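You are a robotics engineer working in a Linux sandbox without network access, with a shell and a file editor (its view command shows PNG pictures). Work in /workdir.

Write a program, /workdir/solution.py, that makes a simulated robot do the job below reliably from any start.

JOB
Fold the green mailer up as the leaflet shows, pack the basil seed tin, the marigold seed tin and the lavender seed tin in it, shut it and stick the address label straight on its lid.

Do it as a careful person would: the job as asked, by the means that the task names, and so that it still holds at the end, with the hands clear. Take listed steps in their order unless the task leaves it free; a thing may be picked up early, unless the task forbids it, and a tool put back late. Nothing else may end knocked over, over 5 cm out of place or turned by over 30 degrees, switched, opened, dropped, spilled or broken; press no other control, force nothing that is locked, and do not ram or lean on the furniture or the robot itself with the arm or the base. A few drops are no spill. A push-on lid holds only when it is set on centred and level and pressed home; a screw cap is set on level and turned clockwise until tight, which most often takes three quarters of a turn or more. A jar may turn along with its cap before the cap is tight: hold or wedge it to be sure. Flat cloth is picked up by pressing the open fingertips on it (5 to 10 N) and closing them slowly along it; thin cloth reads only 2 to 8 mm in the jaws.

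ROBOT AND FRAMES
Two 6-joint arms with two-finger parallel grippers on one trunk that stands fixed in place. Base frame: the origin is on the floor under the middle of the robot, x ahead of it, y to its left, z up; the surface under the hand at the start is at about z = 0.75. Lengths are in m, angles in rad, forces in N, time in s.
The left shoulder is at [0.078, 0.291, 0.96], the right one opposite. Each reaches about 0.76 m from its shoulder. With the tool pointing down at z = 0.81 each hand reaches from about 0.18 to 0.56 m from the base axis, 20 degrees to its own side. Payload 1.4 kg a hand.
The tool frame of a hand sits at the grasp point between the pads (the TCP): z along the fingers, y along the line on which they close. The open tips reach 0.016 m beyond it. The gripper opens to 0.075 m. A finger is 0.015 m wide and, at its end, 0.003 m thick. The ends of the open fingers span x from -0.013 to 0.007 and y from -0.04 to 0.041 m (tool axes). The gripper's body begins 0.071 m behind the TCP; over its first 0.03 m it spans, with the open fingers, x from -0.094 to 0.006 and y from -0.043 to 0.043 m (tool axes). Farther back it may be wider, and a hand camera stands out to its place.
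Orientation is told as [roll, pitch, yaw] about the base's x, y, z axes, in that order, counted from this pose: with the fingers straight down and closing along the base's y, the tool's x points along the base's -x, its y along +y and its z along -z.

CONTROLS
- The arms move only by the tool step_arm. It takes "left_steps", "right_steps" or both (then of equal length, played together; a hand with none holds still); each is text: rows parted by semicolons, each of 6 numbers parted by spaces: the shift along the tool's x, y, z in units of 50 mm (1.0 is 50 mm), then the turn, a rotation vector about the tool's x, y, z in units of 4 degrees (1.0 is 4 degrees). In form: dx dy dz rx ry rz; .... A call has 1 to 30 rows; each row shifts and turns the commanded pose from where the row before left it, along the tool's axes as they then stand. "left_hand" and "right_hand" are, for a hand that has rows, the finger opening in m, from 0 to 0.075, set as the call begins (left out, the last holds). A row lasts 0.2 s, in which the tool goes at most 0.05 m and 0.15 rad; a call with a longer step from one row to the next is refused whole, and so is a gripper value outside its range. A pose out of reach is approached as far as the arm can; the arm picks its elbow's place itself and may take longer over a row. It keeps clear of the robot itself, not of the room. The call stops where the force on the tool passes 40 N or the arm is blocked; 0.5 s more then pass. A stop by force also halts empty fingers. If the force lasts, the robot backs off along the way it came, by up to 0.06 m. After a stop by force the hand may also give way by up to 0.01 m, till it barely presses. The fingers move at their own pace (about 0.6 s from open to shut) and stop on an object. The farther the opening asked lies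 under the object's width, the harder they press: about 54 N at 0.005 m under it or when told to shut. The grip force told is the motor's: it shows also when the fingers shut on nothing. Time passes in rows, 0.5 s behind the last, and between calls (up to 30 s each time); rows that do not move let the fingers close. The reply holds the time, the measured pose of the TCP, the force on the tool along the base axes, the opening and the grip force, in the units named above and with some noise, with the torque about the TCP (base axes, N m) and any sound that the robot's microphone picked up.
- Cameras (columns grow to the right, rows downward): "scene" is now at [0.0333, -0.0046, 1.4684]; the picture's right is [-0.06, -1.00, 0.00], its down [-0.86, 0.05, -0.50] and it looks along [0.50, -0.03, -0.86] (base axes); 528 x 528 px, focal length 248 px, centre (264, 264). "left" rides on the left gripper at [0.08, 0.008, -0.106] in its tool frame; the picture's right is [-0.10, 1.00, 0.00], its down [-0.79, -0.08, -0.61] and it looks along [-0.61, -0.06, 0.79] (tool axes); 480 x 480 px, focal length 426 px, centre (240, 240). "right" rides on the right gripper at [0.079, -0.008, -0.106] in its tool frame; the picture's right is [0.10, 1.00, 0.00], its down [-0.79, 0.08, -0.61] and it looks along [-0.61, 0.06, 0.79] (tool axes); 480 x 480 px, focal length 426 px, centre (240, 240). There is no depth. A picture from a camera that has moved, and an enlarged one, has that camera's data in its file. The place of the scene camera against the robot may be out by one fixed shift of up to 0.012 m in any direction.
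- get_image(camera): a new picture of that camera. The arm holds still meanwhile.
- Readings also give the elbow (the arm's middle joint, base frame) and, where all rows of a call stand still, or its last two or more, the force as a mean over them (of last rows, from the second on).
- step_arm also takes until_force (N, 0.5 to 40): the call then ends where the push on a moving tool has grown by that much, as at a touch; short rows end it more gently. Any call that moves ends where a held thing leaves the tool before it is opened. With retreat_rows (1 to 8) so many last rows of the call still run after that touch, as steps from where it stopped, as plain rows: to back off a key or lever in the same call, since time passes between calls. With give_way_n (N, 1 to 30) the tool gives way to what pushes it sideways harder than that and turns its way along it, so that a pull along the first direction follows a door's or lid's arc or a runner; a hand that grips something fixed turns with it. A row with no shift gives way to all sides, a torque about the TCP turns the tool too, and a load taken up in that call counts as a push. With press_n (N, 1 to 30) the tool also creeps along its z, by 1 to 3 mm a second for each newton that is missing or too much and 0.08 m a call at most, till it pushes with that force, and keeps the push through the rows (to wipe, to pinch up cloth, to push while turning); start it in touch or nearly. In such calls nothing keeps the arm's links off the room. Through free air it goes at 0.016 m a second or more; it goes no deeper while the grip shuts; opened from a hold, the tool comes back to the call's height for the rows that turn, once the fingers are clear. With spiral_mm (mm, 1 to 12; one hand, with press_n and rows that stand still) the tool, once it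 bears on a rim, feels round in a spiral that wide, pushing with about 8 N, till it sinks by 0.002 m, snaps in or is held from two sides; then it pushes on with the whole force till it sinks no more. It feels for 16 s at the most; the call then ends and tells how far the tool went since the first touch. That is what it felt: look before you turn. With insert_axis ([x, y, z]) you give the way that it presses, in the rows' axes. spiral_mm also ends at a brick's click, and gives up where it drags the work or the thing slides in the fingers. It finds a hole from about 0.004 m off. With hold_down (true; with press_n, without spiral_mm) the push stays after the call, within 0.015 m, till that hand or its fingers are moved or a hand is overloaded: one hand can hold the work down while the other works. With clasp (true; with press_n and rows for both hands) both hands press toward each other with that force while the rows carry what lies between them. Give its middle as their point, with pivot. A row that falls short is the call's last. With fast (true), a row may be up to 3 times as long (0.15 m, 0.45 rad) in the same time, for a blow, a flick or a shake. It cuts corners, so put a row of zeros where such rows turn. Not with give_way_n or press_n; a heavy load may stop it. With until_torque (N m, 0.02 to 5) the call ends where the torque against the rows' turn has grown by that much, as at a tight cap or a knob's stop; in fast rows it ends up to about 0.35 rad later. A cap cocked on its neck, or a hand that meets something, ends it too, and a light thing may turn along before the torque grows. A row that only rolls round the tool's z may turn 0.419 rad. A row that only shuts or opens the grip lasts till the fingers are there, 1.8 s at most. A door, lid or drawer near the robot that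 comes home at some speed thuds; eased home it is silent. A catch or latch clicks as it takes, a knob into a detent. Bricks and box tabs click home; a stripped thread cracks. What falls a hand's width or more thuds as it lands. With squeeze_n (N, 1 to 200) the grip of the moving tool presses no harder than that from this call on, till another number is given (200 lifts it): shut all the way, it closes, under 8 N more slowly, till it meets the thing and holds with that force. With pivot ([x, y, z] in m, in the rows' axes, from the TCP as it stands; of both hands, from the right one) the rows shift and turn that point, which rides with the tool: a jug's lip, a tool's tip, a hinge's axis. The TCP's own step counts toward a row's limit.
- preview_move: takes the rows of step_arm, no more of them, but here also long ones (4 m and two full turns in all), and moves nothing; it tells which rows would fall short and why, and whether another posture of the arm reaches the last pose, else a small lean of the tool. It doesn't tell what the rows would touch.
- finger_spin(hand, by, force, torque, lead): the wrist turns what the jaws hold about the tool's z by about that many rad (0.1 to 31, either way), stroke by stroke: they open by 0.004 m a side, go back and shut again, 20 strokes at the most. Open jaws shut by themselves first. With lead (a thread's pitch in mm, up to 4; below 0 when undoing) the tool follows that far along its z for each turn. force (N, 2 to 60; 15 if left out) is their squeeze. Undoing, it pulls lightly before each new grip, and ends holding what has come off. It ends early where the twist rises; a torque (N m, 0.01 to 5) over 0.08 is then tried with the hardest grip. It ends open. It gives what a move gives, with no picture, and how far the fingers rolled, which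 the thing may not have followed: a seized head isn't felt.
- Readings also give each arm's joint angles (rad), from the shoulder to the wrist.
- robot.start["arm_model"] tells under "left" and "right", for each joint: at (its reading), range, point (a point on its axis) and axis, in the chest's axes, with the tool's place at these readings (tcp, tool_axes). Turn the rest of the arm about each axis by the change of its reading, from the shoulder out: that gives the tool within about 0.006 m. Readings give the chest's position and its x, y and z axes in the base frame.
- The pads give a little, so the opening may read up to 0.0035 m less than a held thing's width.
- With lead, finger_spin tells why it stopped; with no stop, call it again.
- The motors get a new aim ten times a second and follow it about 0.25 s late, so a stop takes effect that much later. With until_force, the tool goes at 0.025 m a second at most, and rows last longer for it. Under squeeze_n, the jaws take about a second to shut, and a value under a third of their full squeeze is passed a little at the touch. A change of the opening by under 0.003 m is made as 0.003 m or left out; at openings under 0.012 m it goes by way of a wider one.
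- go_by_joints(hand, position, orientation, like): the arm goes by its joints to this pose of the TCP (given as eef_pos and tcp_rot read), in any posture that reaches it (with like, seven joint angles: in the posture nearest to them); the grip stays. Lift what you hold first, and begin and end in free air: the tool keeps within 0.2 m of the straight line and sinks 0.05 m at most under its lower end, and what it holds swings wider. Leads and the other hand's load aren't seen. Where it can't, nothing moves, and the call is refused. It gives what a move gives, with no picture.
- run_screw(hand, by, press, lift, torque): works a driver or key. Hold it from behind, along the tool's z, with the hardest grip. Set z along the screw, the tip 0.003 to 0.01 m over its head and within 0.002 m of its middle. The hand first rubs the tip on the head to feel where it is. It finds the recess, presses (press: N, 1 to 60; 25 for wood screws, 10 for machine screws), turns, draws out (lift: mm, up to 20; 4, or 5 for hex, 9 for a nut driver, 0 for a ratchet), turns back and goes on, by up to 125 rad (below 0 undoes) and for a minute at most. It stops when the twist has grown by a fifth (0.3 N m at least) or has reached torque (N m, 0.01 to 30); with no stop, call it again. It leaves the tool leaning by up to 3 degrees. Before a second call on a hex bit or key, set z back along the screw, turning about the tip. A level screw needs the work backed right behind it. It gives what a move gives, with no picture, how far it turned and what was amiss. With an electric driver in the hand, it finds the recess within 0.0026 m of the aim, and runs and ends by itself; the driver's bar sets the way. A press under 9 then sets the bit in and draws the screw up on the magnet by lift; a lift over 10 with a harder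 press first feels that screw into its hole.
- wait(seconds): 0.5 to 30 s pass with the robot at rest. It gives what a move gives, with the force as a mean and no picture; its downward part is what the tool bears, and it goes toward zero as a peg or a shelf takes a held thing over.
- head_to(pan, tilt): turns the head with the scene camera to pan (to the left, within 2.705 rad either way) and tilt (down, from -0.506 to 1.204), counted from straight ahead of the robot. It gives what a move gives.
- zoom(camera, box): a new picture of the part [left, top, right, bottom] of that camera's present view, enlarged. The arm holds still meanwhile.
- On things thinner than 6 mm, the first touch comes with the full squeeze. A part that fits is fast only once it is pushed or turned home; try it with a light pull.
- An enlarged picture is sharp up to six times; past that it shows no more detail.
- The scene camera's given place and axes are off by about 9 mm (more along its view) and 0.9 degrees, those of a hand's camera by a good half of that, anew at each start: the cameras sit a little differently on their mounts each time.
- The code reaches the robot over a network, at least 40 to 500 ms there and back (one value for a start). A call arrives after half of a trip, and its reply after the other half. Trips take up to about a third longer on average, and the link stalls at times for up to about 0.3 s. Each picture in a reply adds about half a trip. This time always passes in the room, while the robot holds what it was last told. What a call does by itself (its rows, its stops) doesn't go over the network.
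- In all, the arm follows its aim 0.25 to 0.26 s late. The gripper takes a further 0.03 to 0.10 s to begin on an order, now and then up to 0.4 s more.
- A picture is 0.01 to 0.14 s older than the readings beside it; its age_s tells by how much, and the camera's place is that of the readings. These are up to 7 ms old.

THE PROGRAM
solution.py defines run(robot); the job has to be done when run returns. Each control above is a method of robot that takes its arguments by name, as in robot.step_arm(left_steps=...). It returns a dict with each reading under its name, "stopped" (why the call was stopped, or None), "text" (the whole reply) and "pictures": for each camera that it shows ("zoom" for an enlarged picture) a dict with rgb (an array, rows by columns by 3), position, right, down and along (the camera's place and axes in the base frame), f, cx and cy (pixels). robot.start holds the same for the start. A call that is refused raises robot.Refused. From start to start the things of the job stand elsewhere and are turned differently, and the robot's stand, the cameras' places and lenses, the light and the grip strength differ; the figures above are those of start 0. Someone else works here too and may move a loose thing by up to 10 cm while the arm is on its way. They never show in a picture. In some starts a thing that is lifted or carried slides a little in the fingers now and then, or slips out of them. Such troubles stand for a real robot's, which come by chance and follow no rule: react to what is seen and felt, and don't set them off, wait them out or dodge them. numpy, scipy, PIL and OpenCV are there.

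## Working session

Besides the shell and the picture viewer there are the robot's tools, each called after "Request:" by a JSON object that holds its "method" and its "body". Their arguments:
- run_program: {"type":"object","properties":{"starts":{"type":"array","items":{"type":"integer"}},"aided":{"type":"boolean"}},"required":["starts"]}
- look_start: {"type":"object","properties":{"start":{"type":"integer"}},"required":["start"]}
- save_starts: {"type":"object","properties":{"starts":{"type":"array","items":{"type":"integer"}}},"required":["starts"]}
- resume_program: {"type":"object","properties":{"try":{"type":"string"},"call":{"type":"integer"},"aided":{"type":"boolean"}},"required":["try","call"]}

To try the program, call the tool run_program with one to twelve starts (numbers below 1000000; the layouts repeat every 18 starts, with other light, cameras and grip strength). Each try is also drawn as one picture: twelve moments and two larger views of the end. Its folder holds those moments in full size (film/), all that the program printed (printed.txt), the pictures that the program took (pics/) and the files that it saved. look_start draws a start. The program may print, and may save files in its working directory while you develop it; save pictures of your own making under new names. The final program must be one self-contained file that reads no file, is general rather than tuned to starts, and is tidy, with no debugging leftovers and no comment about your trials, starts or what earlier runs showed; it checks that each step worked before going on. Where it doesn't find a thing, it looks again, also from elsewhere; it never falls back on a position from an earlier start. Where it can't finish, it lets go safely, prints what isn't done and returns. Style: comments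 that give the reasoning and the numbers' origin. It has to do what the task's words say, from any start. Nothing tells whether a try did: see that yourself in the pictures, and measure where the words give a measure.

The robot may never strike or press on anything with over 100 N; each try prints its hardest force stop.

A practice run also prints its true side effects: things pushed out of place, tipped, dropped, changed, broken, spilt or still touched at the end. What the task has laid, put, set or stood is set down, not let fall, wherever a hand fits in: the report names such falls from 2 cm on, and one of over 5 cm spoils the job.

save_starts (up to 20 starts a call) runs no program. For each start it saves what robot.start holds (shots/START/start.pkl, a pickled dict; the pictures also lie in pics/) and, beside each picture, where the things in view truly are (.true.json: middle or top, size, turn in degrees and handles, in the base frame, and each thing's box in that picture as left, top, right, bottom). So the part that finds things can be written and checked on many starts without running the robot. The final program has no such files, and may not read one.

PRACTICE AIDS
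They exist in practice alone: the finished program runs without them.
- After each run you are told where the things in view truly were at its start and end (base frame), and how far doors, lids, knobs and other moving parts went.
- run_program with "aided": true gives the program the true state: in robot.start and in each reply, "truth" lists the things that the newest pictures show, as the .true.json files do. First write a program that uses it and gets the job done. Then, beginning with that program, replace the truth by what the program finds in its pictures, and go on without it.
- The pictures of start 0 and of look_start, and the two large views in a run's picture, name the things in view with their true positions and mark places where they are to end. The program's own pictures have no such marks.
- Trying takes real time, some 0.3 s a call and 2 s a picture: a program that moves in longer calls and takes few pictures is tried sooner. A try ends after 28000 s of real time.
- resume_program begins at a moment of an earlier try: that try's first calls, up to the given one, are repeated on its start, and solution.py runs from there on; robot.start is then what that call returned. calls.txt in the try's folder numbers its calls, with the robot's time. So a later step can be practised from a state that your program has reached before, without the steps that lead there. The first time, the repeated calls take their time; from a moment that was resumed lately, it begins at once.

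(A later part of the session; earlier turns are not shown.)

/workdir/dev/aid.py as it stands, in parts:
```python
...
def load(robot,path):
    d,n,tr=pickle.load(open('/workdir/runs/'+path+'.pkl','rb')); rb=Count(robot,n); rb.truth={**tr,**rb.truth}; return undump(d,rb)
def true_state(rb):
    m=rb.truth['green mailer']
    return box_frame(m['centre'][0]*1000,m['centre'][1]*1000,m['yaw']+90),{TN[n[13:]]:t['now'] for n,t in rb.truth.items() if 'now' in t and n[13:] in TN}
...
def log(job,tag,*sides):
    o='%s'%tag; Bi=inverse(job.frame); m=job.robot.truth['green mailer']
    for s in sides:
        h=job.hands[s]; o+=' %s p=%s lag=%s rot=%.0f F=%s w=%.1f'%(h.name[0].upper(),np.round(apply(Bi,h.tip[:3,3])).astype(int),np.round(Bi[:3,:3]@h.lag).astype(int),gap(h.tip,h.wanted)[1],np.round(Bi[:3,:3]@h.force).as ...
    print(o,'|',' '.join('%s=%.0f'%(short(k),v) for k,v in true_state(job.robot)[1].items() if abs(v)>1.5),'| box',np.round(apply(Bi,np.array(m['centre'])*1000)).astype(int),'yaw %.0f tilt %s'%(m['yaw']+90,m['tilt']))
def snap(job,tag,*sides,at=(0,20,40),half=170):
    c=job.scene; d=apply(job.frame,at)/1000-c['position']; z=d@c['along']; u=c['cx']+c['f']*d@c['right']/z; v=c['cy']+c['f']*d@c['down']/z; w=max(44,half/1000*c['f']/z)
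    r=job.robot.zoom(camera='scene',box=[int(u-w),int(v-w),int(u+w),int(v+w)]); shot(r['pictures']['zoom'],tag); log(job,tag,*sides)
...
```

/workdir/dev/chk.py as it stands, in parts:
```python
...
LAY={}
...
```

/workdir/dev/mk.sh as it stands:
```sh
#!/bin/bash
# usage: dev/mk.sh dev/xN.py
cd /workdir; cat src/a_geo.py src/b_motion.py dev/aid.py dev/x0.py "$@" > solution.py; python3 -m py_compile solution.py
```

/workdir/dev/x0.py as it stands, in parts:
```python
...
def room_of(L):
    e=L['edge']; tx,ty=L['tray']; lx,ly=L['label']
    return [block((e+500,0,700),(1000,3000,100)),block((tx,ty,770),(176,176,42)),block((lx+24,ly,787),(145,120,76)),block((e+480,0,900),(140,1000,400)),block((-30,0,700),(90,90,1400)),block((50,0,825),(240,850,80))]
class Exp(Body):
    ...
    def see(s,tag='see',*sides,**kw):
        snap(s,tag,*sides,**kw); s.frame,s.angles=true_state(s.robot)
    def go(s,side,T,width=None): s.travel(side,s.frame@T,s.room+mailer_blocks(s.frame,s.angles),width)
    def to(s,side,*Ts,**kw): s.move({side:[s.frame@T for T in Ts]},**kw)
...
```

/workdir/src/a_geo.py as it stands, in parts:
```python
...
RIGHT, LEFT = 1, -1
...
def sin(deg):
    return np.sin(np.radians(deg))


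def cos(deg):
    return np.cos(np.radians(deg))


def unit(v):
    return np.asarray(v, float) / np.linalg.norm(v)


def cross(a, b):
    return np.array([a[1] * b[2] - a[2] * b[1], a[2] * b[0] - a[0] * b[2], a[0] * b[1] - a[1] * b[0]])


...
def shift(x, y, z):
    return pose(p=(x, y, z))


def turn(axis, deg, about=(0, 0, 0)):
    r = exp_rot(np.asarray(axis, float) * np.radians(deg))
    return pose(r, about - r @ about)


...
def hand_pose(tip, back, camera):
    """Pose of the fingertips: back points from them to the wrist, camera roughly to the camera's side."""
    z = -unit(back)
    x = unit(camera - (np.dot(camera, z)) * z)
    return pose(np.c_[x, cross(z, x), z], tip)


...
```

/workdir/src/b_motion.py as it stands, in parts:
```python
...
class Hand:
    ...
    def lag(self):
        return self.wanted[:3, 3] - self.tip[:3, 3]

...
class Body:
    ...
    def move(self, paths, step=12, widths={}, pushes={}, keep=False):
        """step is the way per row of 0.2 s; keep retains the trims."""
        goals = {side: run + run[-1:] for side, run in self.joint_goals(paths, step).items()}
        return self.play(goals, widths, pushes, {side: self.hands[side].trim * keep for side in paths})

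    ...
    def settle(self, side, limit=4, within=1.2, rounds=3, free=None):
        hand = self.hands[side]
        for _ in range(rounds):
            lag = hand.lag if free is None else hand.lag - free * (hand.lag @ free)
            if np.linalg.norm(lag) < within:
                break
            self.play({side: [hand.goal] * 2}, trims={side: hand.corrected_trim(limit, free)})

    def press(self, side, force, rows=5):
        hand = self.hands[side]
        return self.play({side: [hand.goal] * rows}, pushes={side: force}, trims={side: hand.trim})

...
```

```bash
cd /workdir && cat dev/x1.py dev/x5.py dev/x6.py dev/x7.py dev/off.py; sed -n 1,30p dev/chk.py; ls view; ls runs; ls start0/pics shots/0 shots/0/pics
```

```text
def run(robot):
    j=Exp(robot)
    D=lambda x,y,z: hand_pose((x,y,z),lean(-30,-5),-X)
    j.go(LEFT,D(0,10,50),70); j.to(LEFT,D(0,10,5)); j.press(LEFT,-6*Z); log(j,'hold',LEFT)
    j.to(LEFT,D(0,-95,5),step=10); log(j,'drag',LEFT); j.press(LEFT,0*Z); j.to(LEFT,D(0,-85,40)); j.see('dragged',LEFT)
    H=lambda z: hand_pose((-35,20,z),lean(-38,0),-X)
    j.to(LEFT,H(25),widths={LEFT:40}); j.to(LEFT,H(5)); j.press(LEFT,-14*Z)
    R=(turn(Y,28)@turn(X,35))[:3,:3]
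    def G(y,z):
        T=hand_pose((62,y,z),R@Z,R@X); return T@shift(0,21*np.sign(T[1,1]),0)
    j.go(RIGHT,G(-118,50),40)
    j.to(RIGHT,G(-118,10),G(-112,-14),G(-100,-14)); snap(j,'under',RIGHT)
    def arc(a):
        r=np.interp(a,[0,30,60,200],[42,40,38,38]); return j.frame@G(-53.5-r*cos(a),1+r*sin(a))
    for a0,a1 in((0,45),(50,90),(95,125),(130,140)):
        j.follow({RIGHT:[arc(a) for a in range(a0,a1+1,5)]},limit=12); snap(j,'arc%d'%a1,RIGHT)
    j.settle(RIGHT,limit=12); snap(j,'set',RIGHT)
    j.call('wait',seconds=10)
    j.move({RIGHT:[arc(a) for a in range(130,69,-10)]}); j.to(RIGHT,shift(0,-5,50)@j.rel(RIGHT)); j.to(RIGHT,j.rel(RIGHT)@out(60))
    j.press(LEFT,0*Z); j.to(LEFT,H(70)); j.see('front done'); save(j,'s1')
    # L takes the front wall
    a=j.angles['front']
    j.go(LEFT,shift(0,0,45)@wall_grasp(LEFT,a),30); j.to(LEFT,wall_grasp(LEFT,a)); j.settle(LEFT); snap(j,'straddle',LEFT); j.grip(LEFT,0); snap(j,'pinch',LEFT)
    save(j,'s2')
    j.go(RIGHT,inverse(j.frame)@hand_pose((250,-330,950),unit([-1,-.3,1]),-X))
    F=box_frame(395,-40,-40)
    j.move({LEFT:[shift(0,0,6)@j.frame@wall_grasp(LEFT,a),shift(0,0,6)@F@wall_grasp(LEFT,a),F@wall_grasp(LEFT,a)]},step=10); j.frame=F; snap(j,'moved',LEFT)
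    j.follow({LEFT:[F@wall_grasp(LEFT,b) for b in np.linspace(a,a-35,6)]},limit=4); snap(j,'tilted',LEFT,half=250,at=(0,60,30))
    print({n:t['centre'] for n,t in j.robot.truth.items() if n.endswith('lid')})
    save(j,'s3')
def run(robot):
    j=load(robot,'024_start3/s2'); j.press(LEFT,-5*Z)
    P=lambda x,y,z: hand_pose((x,y,z),lean(28,-8),X)
    def ear(a,r=33,z=28,off=6): return P(EAR_X+r*cos(a)+off*sin(a),-55+r*sin(a)-off*cos(a),z)
    j.go(RIGHT,P(116,-35,75),0); j.to(RIGHT,P(116,-38,28)); snap(j,'behind',RIGHT)
    for a in(-15,-35,-55):
        j.follow({RIGHT:[j.frame@ear(a,off=-6)]},limit=8); snap(j,'neg%d'%a,RIGHT)
    j.to(RIGHT,P(116,-45,28),P(116,-45,70)); snap(j,'free',RIGHT)
    j.to(RIGHT,P(110,-100,70),P(110,-100,28))
    def sweep_to(a0,a1): j.follow({RIGHT:[j.frame@ear(a) for a in np.linspace(a0,a1,int(abs(a1-a0)/12)+2)]},limit=6,rows=3)
    def back(a0,a1): j.move({RIGHT:[j.frame@ear(a) for a in np.linspace(a0,a1,int(abs(a1-a0)/12)+2)]})
    sweep_to(-30,115); snap(j,'115',RIGHT); back(115,30); snap(j,'rest',RIGHT)
    for w in(10,30,30):
        sweep_to(30,115); j.call('wait',seconds=w); snap(j,'115 dwell %d'%w,RIGHT); back(115,30); snap(j,'rest',RIGHT)
    j.call('wait',seconds=30); snap(j,'rest+30',RIGHT)
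    sweep_to(30,160); snap(j,'160',RIGHT); back(160,50); snap(j,'rest',RIGHT)
    j.call('wait',seconds=30); snap(j,'rest+30',RIGHT)
def run(robot):
    j=load(robot,'030_start3/s2'); s=LEFT; F=j.frame; a=86
    def held(r):
        return inverse(F@raised(r)@panel_poses(true_state(j.robot)[1])['wing',s])@j.hands[s].tip
    D=shift(-s*-12,2,12)
    def both(r,b,l): return {-s:F@raised(r)@wall_grasp(-s,a),s:F@raised(r)@D@wing_grasp(s,b,l)}
    j.move(sweep(both,(18,0,0),(0,12,0))); snap(j,'down',LEFT,RIGHT)
    j.grip(-s,30)
    H=lambda z: hand_pose((-s*30,-16,z),lean(-s*35,0),-s*X)
    j.to(-s,shift(0,0,35)@wall_grasp(-s,a),H(60),H(5)); j.press(-s,-14*Z); j.see('held',LEFT,RIGHT)
    F=j.frame; A=dict(j.angles); G=inverse(F@panel_poses(A)['wing',s])@j.hands[s].tip; print(G.round(2),A)
    def one(b,l): return {s:F@panel_poses({**A,'back':b,'lid':l})['wing',s]@G}
    j.follow(sweep(one,(A['back'],A['lid']),(45,-25),n=4),limit=8,step=12); snap(j,'b45',LEFT,RIGHT)
    j.follow(sweep(one,(45,-25),(90,-50)),limit=8,step=12); snap(j,'b90',LEFT,RIGHT)
    j.follow(sweep(one,(90,-50),(120,-62),n=3),limit=8); snap(j,'b120',LEFT,RIGHT)
    j.follow(sweep(one,(120,-62),(146,-75),n=3),limit=8); snap(j,'b146',LEFT,RIGHT); j.settle(s,limit=10); j.call('wait',seconds=10); snap(j,'b146',LEFT,RIGHT)
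    j.move(sweep(one,(146,-75),(86,-45))); snap(j,'b86',LEFT,RIGHT)
    j.grip(s,46); j.to(s,j.rel(s)@out(50)); snap(j,'off',LEFT,RIGHT)
    j.press(-s,0*Z); j.to(-s,H(70)); j.see('free')
    save(j,'s3')
def scoop(j,s,name,edge,outw,cam,tilt,push,L=49.5,w=30,deep=1.,side_lean=0):
    edge=np.array(edge,float); outw=np.array(outw,float); cam=np.array(cam,float); h=j.hands[s]
    R=hand_pose((0,0,0),unit(Z*cos(tilt)+outw*sin(tilt)+cam*np.tan(np.radians(side_lean))),cam); n=R[:3,1]*np.sign(R[:3,1]@outw)
    T=lambda o,z: shift(*(edge+outw*o+z*Z-n*w/2))@R
    j.go(s,T(7,25),w); j.to(s,T(7,6)); j.settle(s); j.to(s,T(7,-3),keep=True,step=4)
    z0=-3-h.lag[2]; log(j,name+' touch z0=%.1f'%z0,s)
    j.to(s,T(7,z0-deep),keep=True); j.to(s,T(0,z0-deep),keep=True,step=3); j.press(s,j.frame[:3,:3]@(-outw*push)); snap(j,name+' push',s,at=edge,half=60)
    for a in(4,10,20,30):
        j.to(s,T(L*(cos(a)-1),z0+L*sin(a)),keep=True,step=4); snap(j,name+' %d'%a,s,at=edge,half=60)
        if a==10 and max(abs(v) for v in true_state(j.robot)[1].values())<2.5: break
    j.press(s,0*Z); j.to(s,T(15,30),T(15,50)); j.see(name+' done',s)
    return max(abs(v) for v in j.angles.values())>4
def run(robot):
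    j=load(robot,'035_start3/s0')
    H=lambda z: hand_pose((-35,10,z),lean(-38,0),-X)
    j.go(LEFT,H(30),60); j.to(LEFT,H(5)); j.press(LEFT,-16*Z); j.see('hold',LEFT); save(j,'s1')
    for tilt,push,deep in((30,4,1),(42,4,1),(42,5,2),(20,5,1)):
        if scoop(j,RIGHT,'t%d p%d'%(tilt,push),(55,-103,0),-Y,X,tilt,push,deep=deep): break
# offline helpers: library + layouts
import pickle,json,itertools
exec(open('/workdir/src/a_geo.py').read()+open('/workdir/src/b_motion.py').read())
exec(open('/workdir/dev/x0.py').read())
import sys; sys.path.insert(0,'/workdir/dev')
from chk import LAY,arm_parts,box_parts,env_parts,dist,draw
_st=pickle.load(open('/workdir/shots/3/start.pkl','rb'))
ARMS={s:Arm(_st,s) for s in(1,-1)}
np.set_printoptions(precision=2,suppress=True,linewidth=200)
def rooms(F,needs): return [ARMS[s].closed_form(F@T)[1] for s,T in needs]
def table(needs,xs,ys,yaws):
    for x in xs:
        print('x',x,'  (rows y, cols yaw %s)'%(list(yaws),))
        for y in ys: print('   %5d'%y,' '.join('%5.2f'%min(rooms(box_frame(x,y,a),needs)) for a in yaws))
class FJ:
    def __init__(s,k):
        L=LAY[k]; s.room=room_of(L); s.edge=L['edge']; s.frame=box_frame(*L['box']); s.hands={sd:type('H',(),dict(arm=ARMS[sd])) for sd in(1,-1)}
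def survey(variants,card,lays=range(18),support=35):
    for k in lays:
        j=FJ(k); o=[]
        for needs in variants:
            F=best_frame(j,needs,card,j.frame,support,show=False); o.append('%5.2f %s'%(j.score,np.round(frame_of(F)).astype(int)))
        print('%2d e=%d'%(k,j.edge),np.round(LAY[k]['box']).astype(int),' | '.join(o),flush=True)
# offline geometry checks (dev only)
import sys,pickle,json; sys.path.insert(0,'/workdir/src')
from a_geo import *
_st=pickle.load(open('/workdir/shots/3/start.pkl','rb'))
ARMS={s:Arm(_st,s) for s in(1,-1)}
def boxv(x,y,z): return np.array([(a,b,c) for a in x for b in y for c in z],float)
def cyl(a,b,r,n=10):
    a,b=np.array(a,float),np.array(b,float); d=unit(b-a); u=unit(cross(d,[.3,.5,.8])); v=cross(d,u)
    t=np.arange(n)*2*np.pi/n; c=r*(np.outer(np.cos(t),u)+np.outer(np.sin(t),v)); return np.vstack([a+c,b+c])
HN=['f-0','f-1','f-2','f+0','f+1','f+2','rail','body','motor','stalk','cam','j5','j4','link','fore','upper']
def hand_parts(w,side):
    o=[]; sg=-side
    for s in(-1,1):
        def sec(z,x0,t): return [(x,s*(w/2+y),z) for x in(6,x0) for y in(0,t)]
        o+=[np.array(sec(0,-5.5,2)+sec(-28,-30,6.5)),np.array(sec(-28,-30,6.5)+sec(-54,-52,16.7)),np.array(sec(-54,-52,16.7)+sec(-66,-95,22)+sec(-78,-95,27))]
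    b=max(45,w/2+32)
    return o+[boxv((-95,6),(-b,b),(-78,-92)),boxv((-95,6),(-45,45),(-92,-107)),cyl((-44,0,-107),(-44,0,-160),29),boxv((-20,80),(sg*8-6,sg*8+6),(-130,-142)),boxv((72,100),(sg*8-14,sg*8+14),(-118,-152))]
def arm_parts(side,q,w,arm=None):
    T,P,A=(arm or ARMS[side]).chain(q); T=T@TIP
    o=[apply(T,v) for v in hand_parts(w,side)]
    c5=P[4]+A[4]*((P[5]-P[4])@A[4])
    o+=[cyl(c5-A[4]*30,c5+A[4]*70,32),cyl(P[3]-A[3]*36,P[3]+A[3]*36,34),cyl(P[3],P[4],30),cyl(P[2],P[3],38),cyl(P[1],P[2],38)]
    return dict(zip(HN,o))
def box_parts(B,ang):
    ps=panel_poses(ang); return {str(n):apply(B@ps[n],np.vstack([v[3]+Z,v[3]-Z])) for n,v in PANELS.items()}
def gjk(A,B):
    v=A.mean(0)-B.mean(0); lo=0
    for _ in range(80):
        w=A[np.argmin(A@v)]-B[np.argmax(B@v)]; n=np.linalg.norm(v)
        if n<.05: break
a.png
all0.png
all1.png
b.png
rect.png
002_start3
003_start3
004_start3
005_start3
006_start16
006_start3
007_start3
008_start3
009_start3
010_start3
011_start3
012_start3
013_start3
014_start3
015_start16
015_start3
016_start16
017_start3
018_start3
019_start3
020_start3
021_start3
022_start3
023_start3
024_start3
025_start3
026_start3
027_start3
028_start3
029_start3
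030_start3
031_start3
032_start3
033_start3
034_start3
035_start3
036_start3
shots/0:
pics
start.pkl

shots/0/pics:
000_left.json
000_left.png
000_left.true.json
000_right.json
000_right.png
000_right.true.json
000_scene.json
000_scene.png
000_scene.true.json

start0/pics:
000_left.json
000_left.png
000_right.json
000_right.png
000_scene.json
000_scene.png
```

View /workdir/start0/pics/000_scene.png

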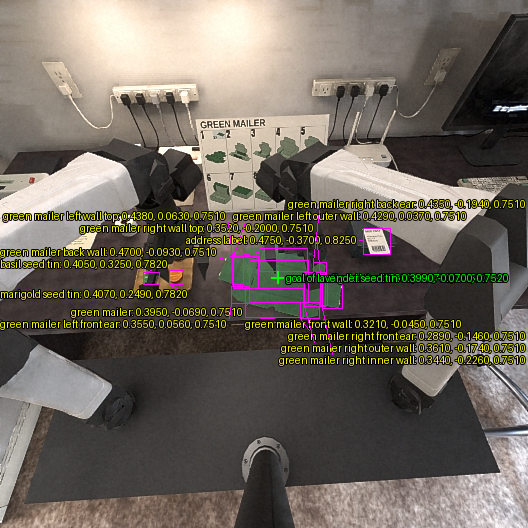

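View /workdir/view/all0.png

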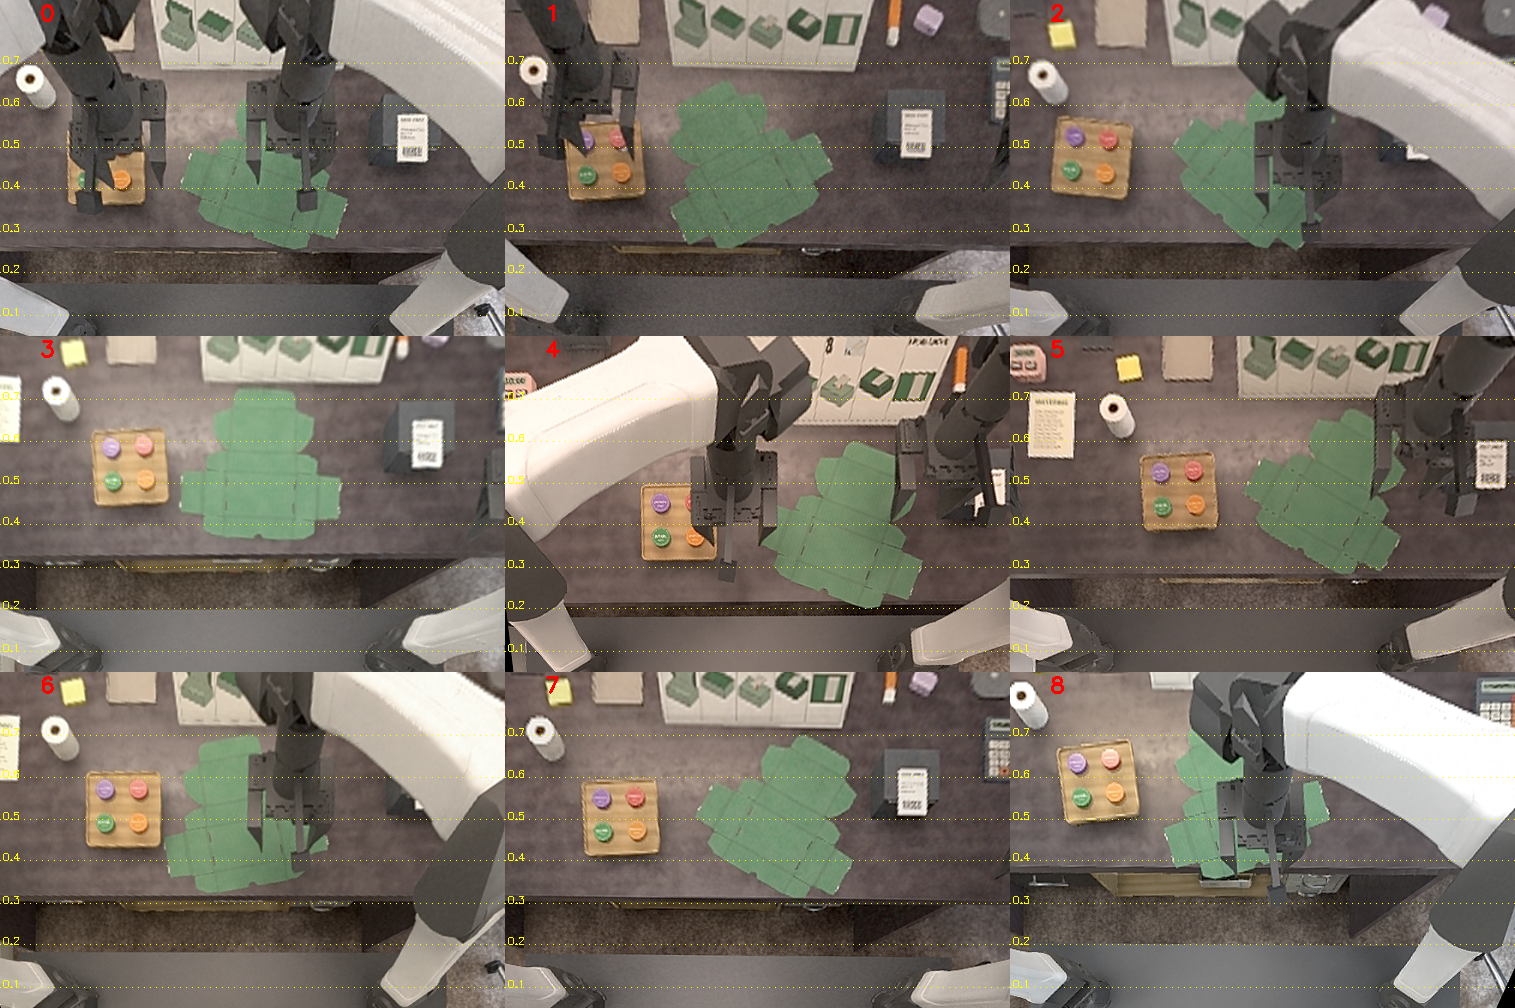

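```bash
cd /workdir && sed -n 30,80p dev/chk.py; python3 -c "
import sys; sys.path.insert(0,'dev')
from chk import LAY
import numpy as np
for k,v in LAY.items() if isinstance(LAY,dict) else enumerate(LAY): print(k,{a:np.round(b).tolist() for a,b in v.items()})
"; cat shots/0/pics/000_scene.true.json | head -c 5000
```

```text
        if n<.05: break
        lo=max(lo,w@v/n)
        if n-lo<.3: break
        d=w-v; v=v+d*np.clip(-v@d/(d@d),0,1)
    return lo
def dist(P1,P2,cut=50):
    best=(cut,None,None); b2={j:(b.min(0),b.max(0)) for j,b in P2.items()}
    for i,a in P1.items():
        lo,hi=a.min(0),a.max(0)
        for j,b in P2.items():
            if np.linalg.norm(np.maximum(0,np.maximum(lo-b2[j][1],b2[j][0]-hi)))>=best[0]: continue
            d=gjk(a,b)
            if d<best[0]: best=(round(float(d),1),i,j)
    return best
# layouts: mailer x,y,yaw ; tray x,y ; label x,y
LAY={}
TR={0:(450,290),2:(450,290),4:(390,130),5:(450,150),6:(510,335),8:(565,330),12:(495,195),14:(395,190),15:(395,190)}
LB={6:(524,-320),8:(574,-320)}
for s in range(18):
    d={}
    for c in('scene','left','right'):
        for t in json.load(open(f'/workdir/shots/{s}/pics/000_{c}.true.json'))['things']: d[t['name']]=t
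    m=d['green mailer']; g=lambda n:tuple(np.array(d[n]['centre'][:2])*1000)
    LAY[s]=dict(box=(*g('green mailer'),m['yaw']+90),tray=g('seed tin tray') if 'seed tin tray' in d else TR[s],label=g('address label') if 'address label' in d else LB[s])
    LAY[s]['edge']=LAY[s]['label'][0]-215
def env_parts(L):
    tx,ty=L['tray']; lx,ly=L['label']; e=L['edge']
    return dict(table=boxv((e,1200),(-1200,1200),(720,750)),tray=boxv((tx-88,tx+88),(ty-88,ty+88),(750,791)),feeder=boxv((lx-23,lx+95),(ly-60,ly+60),(750,825)),label=boxv((lx-48,lx),(ly-30,ly+30),(822,826)),
        leaflet=np.vstack([boxv((e+415,e+418),(ly+130,ly+570),(750,751)),boxv((e+500,e+503),(ly+130,ly+570),(1040,1041))]),pole=cyl((0,0,0),(0,0,1400),42))
def draw(groups,ctr,views=('top','front','right'),S=1.0,N=500,B=None):
    ims=[]; R=np.eye(3) if B is None else B[:3,:3]@turn(Z,90)[:3,:3]
    for v in views:
        M=np.array({'top':([0,-1,0],[-1,0,0],[0,0,1]),'front':([0,-1,0],[0,0,-1],[-1,0,0]),'right':([1,0,0],[0,0,-1],[0,-1,0])}[v],float)@R.T
        im=np.full((N,N,3),255,np.uint8); parts=[(p,c) for g,c in groups for p in g.values()]
        for p,col in sorted(parts,key=lambda a:(a[0]@M[2]).mean()):
            uv=((p-ctr)@M[:2].T*S+N/2).astype(np.int32); hl=cv2.convexHull(uv); ov=im.copy(); cv2.fillPoly(ov,[hl],col); im=cv2.addWeighted(ov,.5,im,.5,0); cv2.polylines(im,[hl],True,(0,0,0))
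        ims.append(im)
    return np.hstack(ims)
if __name__=='__main__':
    a=ARMS[1]; rng=np.random.default_rng(0); e=0
    for i in range(200):
        q=rng.uniform([-1,0,.6,-1,.5,-2],[1,1.2,2.5,1.4,2.6,2]); q2,room=a.closed_form(a.chain(q)[0]@TIP)
        if room>0: e=max(e,np.abs(q-q2).max())
    print(e,a.wrist,a.upper,a.fore,a.knuckle,a.foot,a.shoulder)
    import time; t=time.time(); [a.closed_form(a.tool) for i in range(1000)]; print(time.time()-t); T=a.tip(q*0+[0,.5,1.5,1,1.5,0]); t=time.time(); [a.solve(T) for i in range(100)]; print(time.time()-t)
    for s in LAY: print(s,{k:np.round(v).tolist() for k,v in LAY[s].items()})
0 {'box': [395.0, -69.0, -18.0], 'tray': [450, 290], 'label': [475.0, -370.0], 'edge': 260.0}
1 {'box': [396.0, -32.0, 28.0], 'tray': [442.0, 298.0], 'label': [474.0, -370.0], 'edge': 259.0}
2 {'box': [408.0, -4.0, -39.0], 'tray': [450, 290], 'label': [474.0, -370.0], 'edge': 259.0}
3 {'box': [461.0, -66.0, -3.0], 'tray': [514.0, 238.0], 'label': [524.0, -420.0], 'edge': 309.0}
4 {'box': [336.0, -229.0, -21.0], 'tray': [390, 130], 'label': [424.0, -520.0], 'edge': 209.0}
5 {'box': [411.0, -179.0, -30.0], 'tray': [450, 150], 'label': [474.0, -520.0], 'edge': 259.0}
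6 {'box': [444.0, -30.0, 10.0], 'tray': [510, 335], 'label': [524, -320], 'edge': 309}
7 {'box': [462.0, -82.0, -29.0], 'tray': [493.0, 273.0], 'label': [524.0, -370.0], 'edge': 309.0}
8 {'box': [470.0, -3.0, 17.0], 'tray': [565, 330], 'label': [574, -320], 'edge': 359}
9 {'box': [296.0, -103.0, 18.0], 'tray': [358.0, 220.0], 'label': [373.0, -427.0], 'edge': 158.0}
10 {'box': [382.0, 58.0, -26.0], 'tray': [442.0, 344.0], 'label': [474.0, -320.0], 'edge': 259.0}
11 {'box': [358.0, 45.0, 18.0], 'tray': [402.0, 380.0], 'label': [424.0, -320.0], 'edge': 209.0}
12 {'box': [434.0, -145.0, -30.0], 'tray': [495, 195], 'label': [524.0, -470.0], 'edge': 309.0}
13 {'box': [365.0, -153.0, -28.0], 'tray': [397.0, 158.0], 'label': [424.0, -520.0], 'edge': 209.0}
14 {'box': [353.0, -132.0, 10.0], 'tray': [395, 190], 'label': [424.0, -470.0], 'edge': 209.0}
15 {'box': [328.0, -122.0, -5.0], 'tray': [395, 190], 'label': [424.0, -470.0], 'edge': 209.0}
16 {'box': [442.0, -103.0, 5.0], 'tray': [515.0, 209.0], 'label': [513.0, -475.0], 'edge': 298.0}
17 {'box': [482.0, -140.0, -25.0], 'tray': [548.0, 169.0], 'label': [574.0, -470.0], 'edge': 359.0}
{"time_s": 0.0, "things": [{"name": "green mailer", "centre": [0.395, -0.069, 0.751], "size": [0.171, 0.107, 0.002], "yaw": -108.0, "tilt": 0, "foot_top_z": [0.75, 0.752], "box": [249, 260, 308, 302]}, {"name": "basil seed tin", "centre": [0.405, 0.325, 0.782], "size": [0.042, 0.042, 0.017], "yaw": -89.0, "tilt": 0, "foot_top_z": [0.774, 0.791], "box": [143, 272, 159, 284]}, {"name": "green mailer inside", "top": [0.399, -0.07, 0.752], "size": [0.132, 0.081], "yaw": -108.0}, {"name": "marigold seed tin", "centre": [0.407, 0.249, 0.782], "size": [0.042, 0.042, 0.017], "yaw": -89.0, "tilt": 0, "foot_top_z": [0.774, 0.791], "box": [169, 270, 183, 284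]}, {"name": "lavender seed tin", "centre": [0.481, 0.327, 0.782], "size": [0.042, 0.042, 0.017], "yaw": -89.0, "tilt": 0, "foot_top_z": [0.774, 0.791]}, {"name": "address label", "centre": [0.475, -0.37, 0.825], "size": [0.06, 0.095, 0.0], "yaw": -90.0, "tilt": 0, "foot_top_z": [0.824, 0.826], "box": [363, 228, 390, 254]}, {"name": "green mailer front wall", "centre": [0.321, -0.045, 0.751], "moves": "turns", "axis": [0.31, 0.95, 0.0], "pivot": [0.344, -0.052, 0.751], "now": 0.0, "shut_open": [90.0, 0.0], "box": [245, 288, 303, 317]}, {"name": "green mailer right front ear", "centre": [0.289, -0.146, 0.751], "handles": [[0.287, -0.165, 0.751]], "moves": "turns", "axis": [-0.95, 0.31, 0.0], "pivot": [0.294, -0.124, 0.751], "now": -0.0, "shut_open": [90.0, 0.0], "box": [300, 302, 319, 318]}, {"name": "green mailer right outer wall", "centre": [0.361, -0.174, 0.751], "moves": "turns", "axis": [-0.95, 0.31, 0.0], "pivot": [0.368, -0.15, 0.751], "now": -0.0, "shut_open": [90.0, 0.0], "box": [304, 272, 325, 306]}, {"name": "green mailer right wall top", "centre": [0.352, -0.2, 0.751], "moves": "turns", "axis": [-0.95, 0.31, 0.0], "pivot": [0.353, -0.198, 0.751], "now": 0.0, "shut_open": [90.0, 0.0], "box": [320, 275, 327, 305]}, {"name": "green mailer left front ear", "centre": [0.355, 0.056, 0.751], "handles": [[0.364, 0.073, 0.751]], "moves": "turns", "axis": [0.95, -0.31, 0.0], "pivot": [0.345, 0.035, 0.751], "now": -0.0, "shut_open": [90.0, 0.0], "box": [231, 286, 249, 303]}, {"name": "green mailer right inner wall", "centre": [0.344, -0.226, 0.751], "handles": [[0.339, -0.242, 0.751]], "moves": "turns", "axis": [-0.95, 0.31, 0.0], "pivot": [0.352, -0.202, 0.751], "now": 0.0, "shut_open": [90.0, 0.0], "box": [322, 276, 342, 308]}, {"name": "green mailer back wall", "centre":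 [0.47, -0.093, 0.751], "moves": "turns", "axis": [-0.31, -0.95, 0.0], "pivot": [0.446, -0.085, 0.751], "now": -0.0, "shut_open": [90.0, 0.0], "box": [259, 248, 307, 271]}, {"name": "green mailer left outer wall", "centre": [0.429, 0.037, 0.751], "moves": "turns", "axis": [0.95, -0.31, 0.0], "pivot": [0.421, 0.013, 0.751], "now": -0.0, "shut_open": [90.0, 0.0], "box": [233, 256, 258, 288]}, {"name": "green mailer right back ear", "centre": [0.435, -0.194, 0.751], "handles": [[0.426, -0.21, 0.751]], "moves": "turns", "axis": [-0.95, 0.31, 0.0], "pivot": [0.444, -0.172, 0.751], "now": 0.0, "shut_open": [90.0, 0.0], "box": [313, 262, 326, 274]}, {"name": "green mailer left wall top", "centre": [0.438, 0.063, 0.751], "moves": "turns", "axis": [0.95, -0.31, 0.0], "pivot": [0.437, 0.061, 0.751], "now": 0.0, "shut_open": [90.0, 0.0], "box": [232, 257, 243, 284]}]}
```

```bash
cd /workdir && cat > dev/x7.py <<'EOF'
def scoop(j,s,name,edge,outw,cam,tilt,push,L=49.5,w=50,down=3.,side_lean=15,yaw=8,key='front'):
    edge=np.array(edge,float); outw=np.array(outw,float); cam=np.array(cam,float); h=j.hands[s]
    R=turn(cross(cam,-outw),yaw)@hand_pose((0,0,0),unit(Z+outw*np.tan(np.radians(tilt))+cam*np.tan(np.radians(side_lean))),cam)
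    corner=R[:3,:3]@(6,np.sign(R[:3,1]@outw)*w/2,0)
    T=lambda o,z: shift(*(edge+outw*o+z*Z-corner))@R
    B=j.frame[:3,:3]
    j.go(s,T(6,25),w); j.to(s,T(6,6)); j.settle(s); j.to(s,T(6,0),keep=True,step=4); j.press(s,-down*Z)
    z0=-h.lag[2]; log(j,name+' touch z0=%.1f'%z0,s)
    j.move({s:j.frame@T(0,z0)},keep=True,step=3); j.press(s,B@(-outw*push-down*Z),rows=7); log(j,name+' push',s)
    j.press(s,B@(-outw*push),rows=5);  snap(j,name+' unload',s,at=edge,half=60)
    for a in(6,14,25,40):
        j.to(s,T(L*(cos(a)-1),z0+L*sin(a)),keep=True,step=4,pushes={s:B@(-(outw*cos(a/2)+Z*sin(a/2))*push)}); log(j,name+' %d'%a,s)
        if a==14: snap(j,name,at=edge,half=60)
        if a>=14 and true_state(j.robot)[1][key]<2.5: break
    j.press(s,0*Z); j.to(s,T(15,40),T(15,60)); j.see(name+' done',s)
    return j.angles[key]>4
def run(robot):
    j=load(robot,'036_start3/s1'); j.room=room_of(dict(edge=309,tray=(514,238),label=(524,-420)))
    for tilt,push in((8,9),(8,13),(15,11)):
        if scoop(j,RIGHT,'t%d p%d'%(tilt,push),(55,-103,0),-Y,X,tilt,push): break
EOF
dev/mk.sh dev/x7.py
```

```text
(no output)
```

Request:
{"method": "resume_program", "body": {"try": "036_start3", "call": 6, "aided": true}}

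```text
start 3: the program ran to its end; ended at 75 s after 49 calls; force stops 0; side effects: sp mailer is still touched; picture: runs/037_start3/film.png
truly, at the start (base frame, m): green mailer middle [0.461, -0.066, 0.751], turned -93.0 degrees; basil seed tin middle [0.474, 0.274, 0.782], turned -87.0 degrees; green mailer inside top [0.465, -0.066, 0.752], turned -93.0 degrees; marigold seed tin middle [0.478, 0.198, 0.782], turned -87.0 degrees; lavender seed tin middle [0.55, 0.278, 0.782], turned -87.0 degrees; address label middle [0.524, -0.42, 0.825], turned -90.0 degrees; label feeder middle [0.56, -0.42, 0.787], turned -90.0 degrees; green mailer right inner wall middle [0.453, -0.231, 0.751], turned to 0.0 degrees (shut 90.0, open 0.0); green mailer right front ear middle [0.379, -0.168, 0.751], turned to -0.0 degrees (shut 90.0, open 0.0); green mailer right wall top middle [0.454, -0.204, 0.751], turned to 0.0 degrees (shut 90.0, open 0.0); seed tin tray middle [0.514, 0.238, 0.765], turned -87.0 degrees; green mailer right outer wall middle [0.455, -0.177, 0.751], turned to -0.0 degrees (shut 90.0, open 0.0); tomato seed tin middle [0.554, 0.202, 0.782], turned -87.0 degrees; green mailer right back ear middle [0.532, -0.176, 0.751], turned to 0.0 degrees (shut 90.0, open 0.0)
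truly, at the end (base frame, m): green mailer middle [0.476, -0.067, 0.751], turned -84.0 degrees; green mailer inside top [0.48, -0.066, 0.752], turned -84.0 degrees; marigold seed tin middle [0.478, 0.198, 0.782], turned -87.0 degrees; green mailer left outer wall middle [0.465, 0.044, 0.751], turned to 0.0 degrees (shut 90.0, open 0.0); green mailer back wall middle [0.555, -0.058, 0.751], turned to 0.0 degrees (shut 90.0, open 0.0); green mailer left back ear middle [0.542, 0.048, 0.751], turned to 0.1 degrees (shut 90.0, open 0.0); green mailer left wall top middle [0.462, 0.071, 0.751], turned to -0.0 degrees (shut 90.0, open 0.0); green mailer front wall middle [0.399, -0.075, 0.751], turned to 0.0 degrees (shut 90.0, open 0.0); green mailer right front ear middle [0.411, -0.181, 0.751], turned to 0.1 degrees (shut 90.0, open 0.0); green mailer left front ear middle [0.389, 0.031, 0.751], turned to 0.0 degrees (shut 90.0, open 0.0); green mailer left inner wall middle [0.459, 0.098, 0.751], turned to -0.0 degrees (shut 90.0, open 0.0); green mailer right outer wall middle [0.488, -0.177, 0.751], turned to 0.2 degrees (shut 90.0, open 0.0); green mailer lid middle [0.631, -0.05, 0.751], turned to -0.0 degrees (shut 90.0, open 0.0); green mailer right wall top middle [0.491, -0.204, 0.751], turned to 0.0 degrees (shut 90.0, open 0.0); green mailer right inner wall middle [0.494, -0.231, 0.751], turned to 0.0 degrees (shut 90.0, open 0.0); green mailer right lid wing middle [0.643, -0.145, 0.751], turned to 0.0 degrees (shut 90.0, open 0.0)
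truly, parts that move: green mailer right inner wall turns from 90 (shut) to 0 (open) degrees: 0 at the start, 0 to 0 on the way, 0 at the end; green mailer right front ear turns from 90 (shut) to 0 (open) degrees: -0 at the start, -0 to 0.1 on the way, 0.1 at the end; green mailer right wall top turns from 90 (shut) to 0 (open) degrees: 0 at the start, 0 to 0 on the way, 0 at the end; green mailer right outer wall turns from 90 (shut) to 0 (open) degrees: -0 at the start, -0 to 0.2 on the way, 0.2 at the end; green mailer right back ear turns from 90 (shut) to 0 (open) degrees: 0 at the start, 0 to 0 on the way, 0 at the end; green mailer left front ear turns from 90 (shut) to 0 (open) degrees: -0 at the start, -0 to -0 on the way, 0 at the end; green mailer left inner wall turns from 90 (shut) to 0 (open) degrees: 0 at the start, 0 to 0 on the way, -0 at the end; green mailer left wall top turns from 90 (shut) to 0 (open) degrees: 0 at the start, 0 to 0 on the way, -0 at the end
t8 p9 touch z0=0.3 R p=[ 46 -86   5] lag=[0 1 0] rot=0 F=[0 0 6] w=50.0 |  | box [0 0 1] yaw -3 tilt 0
t8 p9 push R p=[ 52 -54  13] lag=[ -6 -26  -8] rot=6 F=[ 1 -6 -4] w=49.3 |  | box [1 7 1] yaw 1 tilt 0
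t8 p9 unload R p=[ 52 -52  14] lag=[ -6 -27  -9] rot=6 F=[ 1 -8 -5] w=49.3 |  | box [1 7 1] yaw 1 tilt 0
t8 p9 6 R p=[ 52 -52  14] lag=[ -6 -27  -4] rot=6 F=[ 1 -6 -6] w=49.3 |  | box [1 7 1] yaw 1 tilt 0
t8 p9 14 R p=[ 52 -53  15] lag=[ -6 -25   2] rot=6 F=[ 0 -4 -6] w=49.7 |  | box [1 7 1] yaw 1 tilt 0
t8 p9 |  | box [1 7 1] yaw 1 tilt 0
t8 p9 done R p=[ 47 -96  64] lag=[-1  2  1] rot=0 F=[ 0  1 -1] w=50.0 |  | box [1 7 1] yaw 1 tilt 0
t8 p13 touch z0=0.1 R p=[ 46 -86   5] lag=[0 1 0] rot=0 F=[0 0 5] w=50.0 |  | box [0 0 1] yaw 1 tilt 0
t8 p13 push R p=[ 53 -46  15] lag=[ -7 -33 -10] rot=9 F=[  3 -12  -5] w=49.0 |  | box [0 8 1] yaw 6 tilt 0
t8 p13 unload R p=[ 52 -45  16] lag=[ -7 -35 -11] rot=9 F=[  3 -11  -6] w=49.0 |  | box [0 8 1] yaw 6 tilt 0
t8 p13 6 R p=[ 53 -44  17] lag=[ -7 -35  -6] rot=9 F=[  3 -10  -6] w=49.0 |  | box [0 8 1] yaw 6 tilt 0
t8 p13 14 R p=[ 53 -45  17] lag=[ -7 -33   0] rot=9 F=[ 1 -8 -8] w=49.3 |  | box [-1  8  1] yaw 6 tilt 0
t8 p13 |  | box [-1  8  1] yaw 6 tilt 0
t8 p13 done R p=[ 47 -96  64] lag=[-1  1  1] rot=0 F=[1 1 0] w=50.0 |  | box [0 8 1] yaw 6 tilt 0
t15 p11 touch z0=-0.2 R p=[ 48 -90   8] lag=[-2  3  0] rot=1 F=[0 0 9] w=50.0 |  | box [0 0 1] yaw 6 tilt 0
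t15 p11 push R p=[ 51 -47  25] lag=[ -5 -33 -17] rot=8 F=[ 2 -6 -4] w=49.3 |  | box [0 0 1] yaw 6 tilt 0
t15 p11 unload R p=[ 52 -46  25] lag=[ -6 -34 -18] rot=8 F=[ 1 -8 -5] w=49.3 |  | box [0 0 1] yaw 6 tilt 0
t15 p11 6 R p=[ 52 -46  25] lag=[ -6 -34 -13] rot=8 F=[ 1 -7 -5] w=49.3 |  | box [0 0 1] yaw 6 tilt 0
t15 p11 14 R p=[ 52 -46  26] lag=[ -6 -33  -6] rot=8 F=[ 0 -6 -6] w=49.3 |  | box [0 0 1] yaw 6 tilt 0
t15 p11 |  | box [0 0 1] yaw 6 tilt 0
t15 p11 done R p=[ 47 -97  67] lag=[-1  1  1] rot=0 F=[ 1  1 -2] w=50.0 |  | box [0 0 1] yaw 6 tilt 0
```

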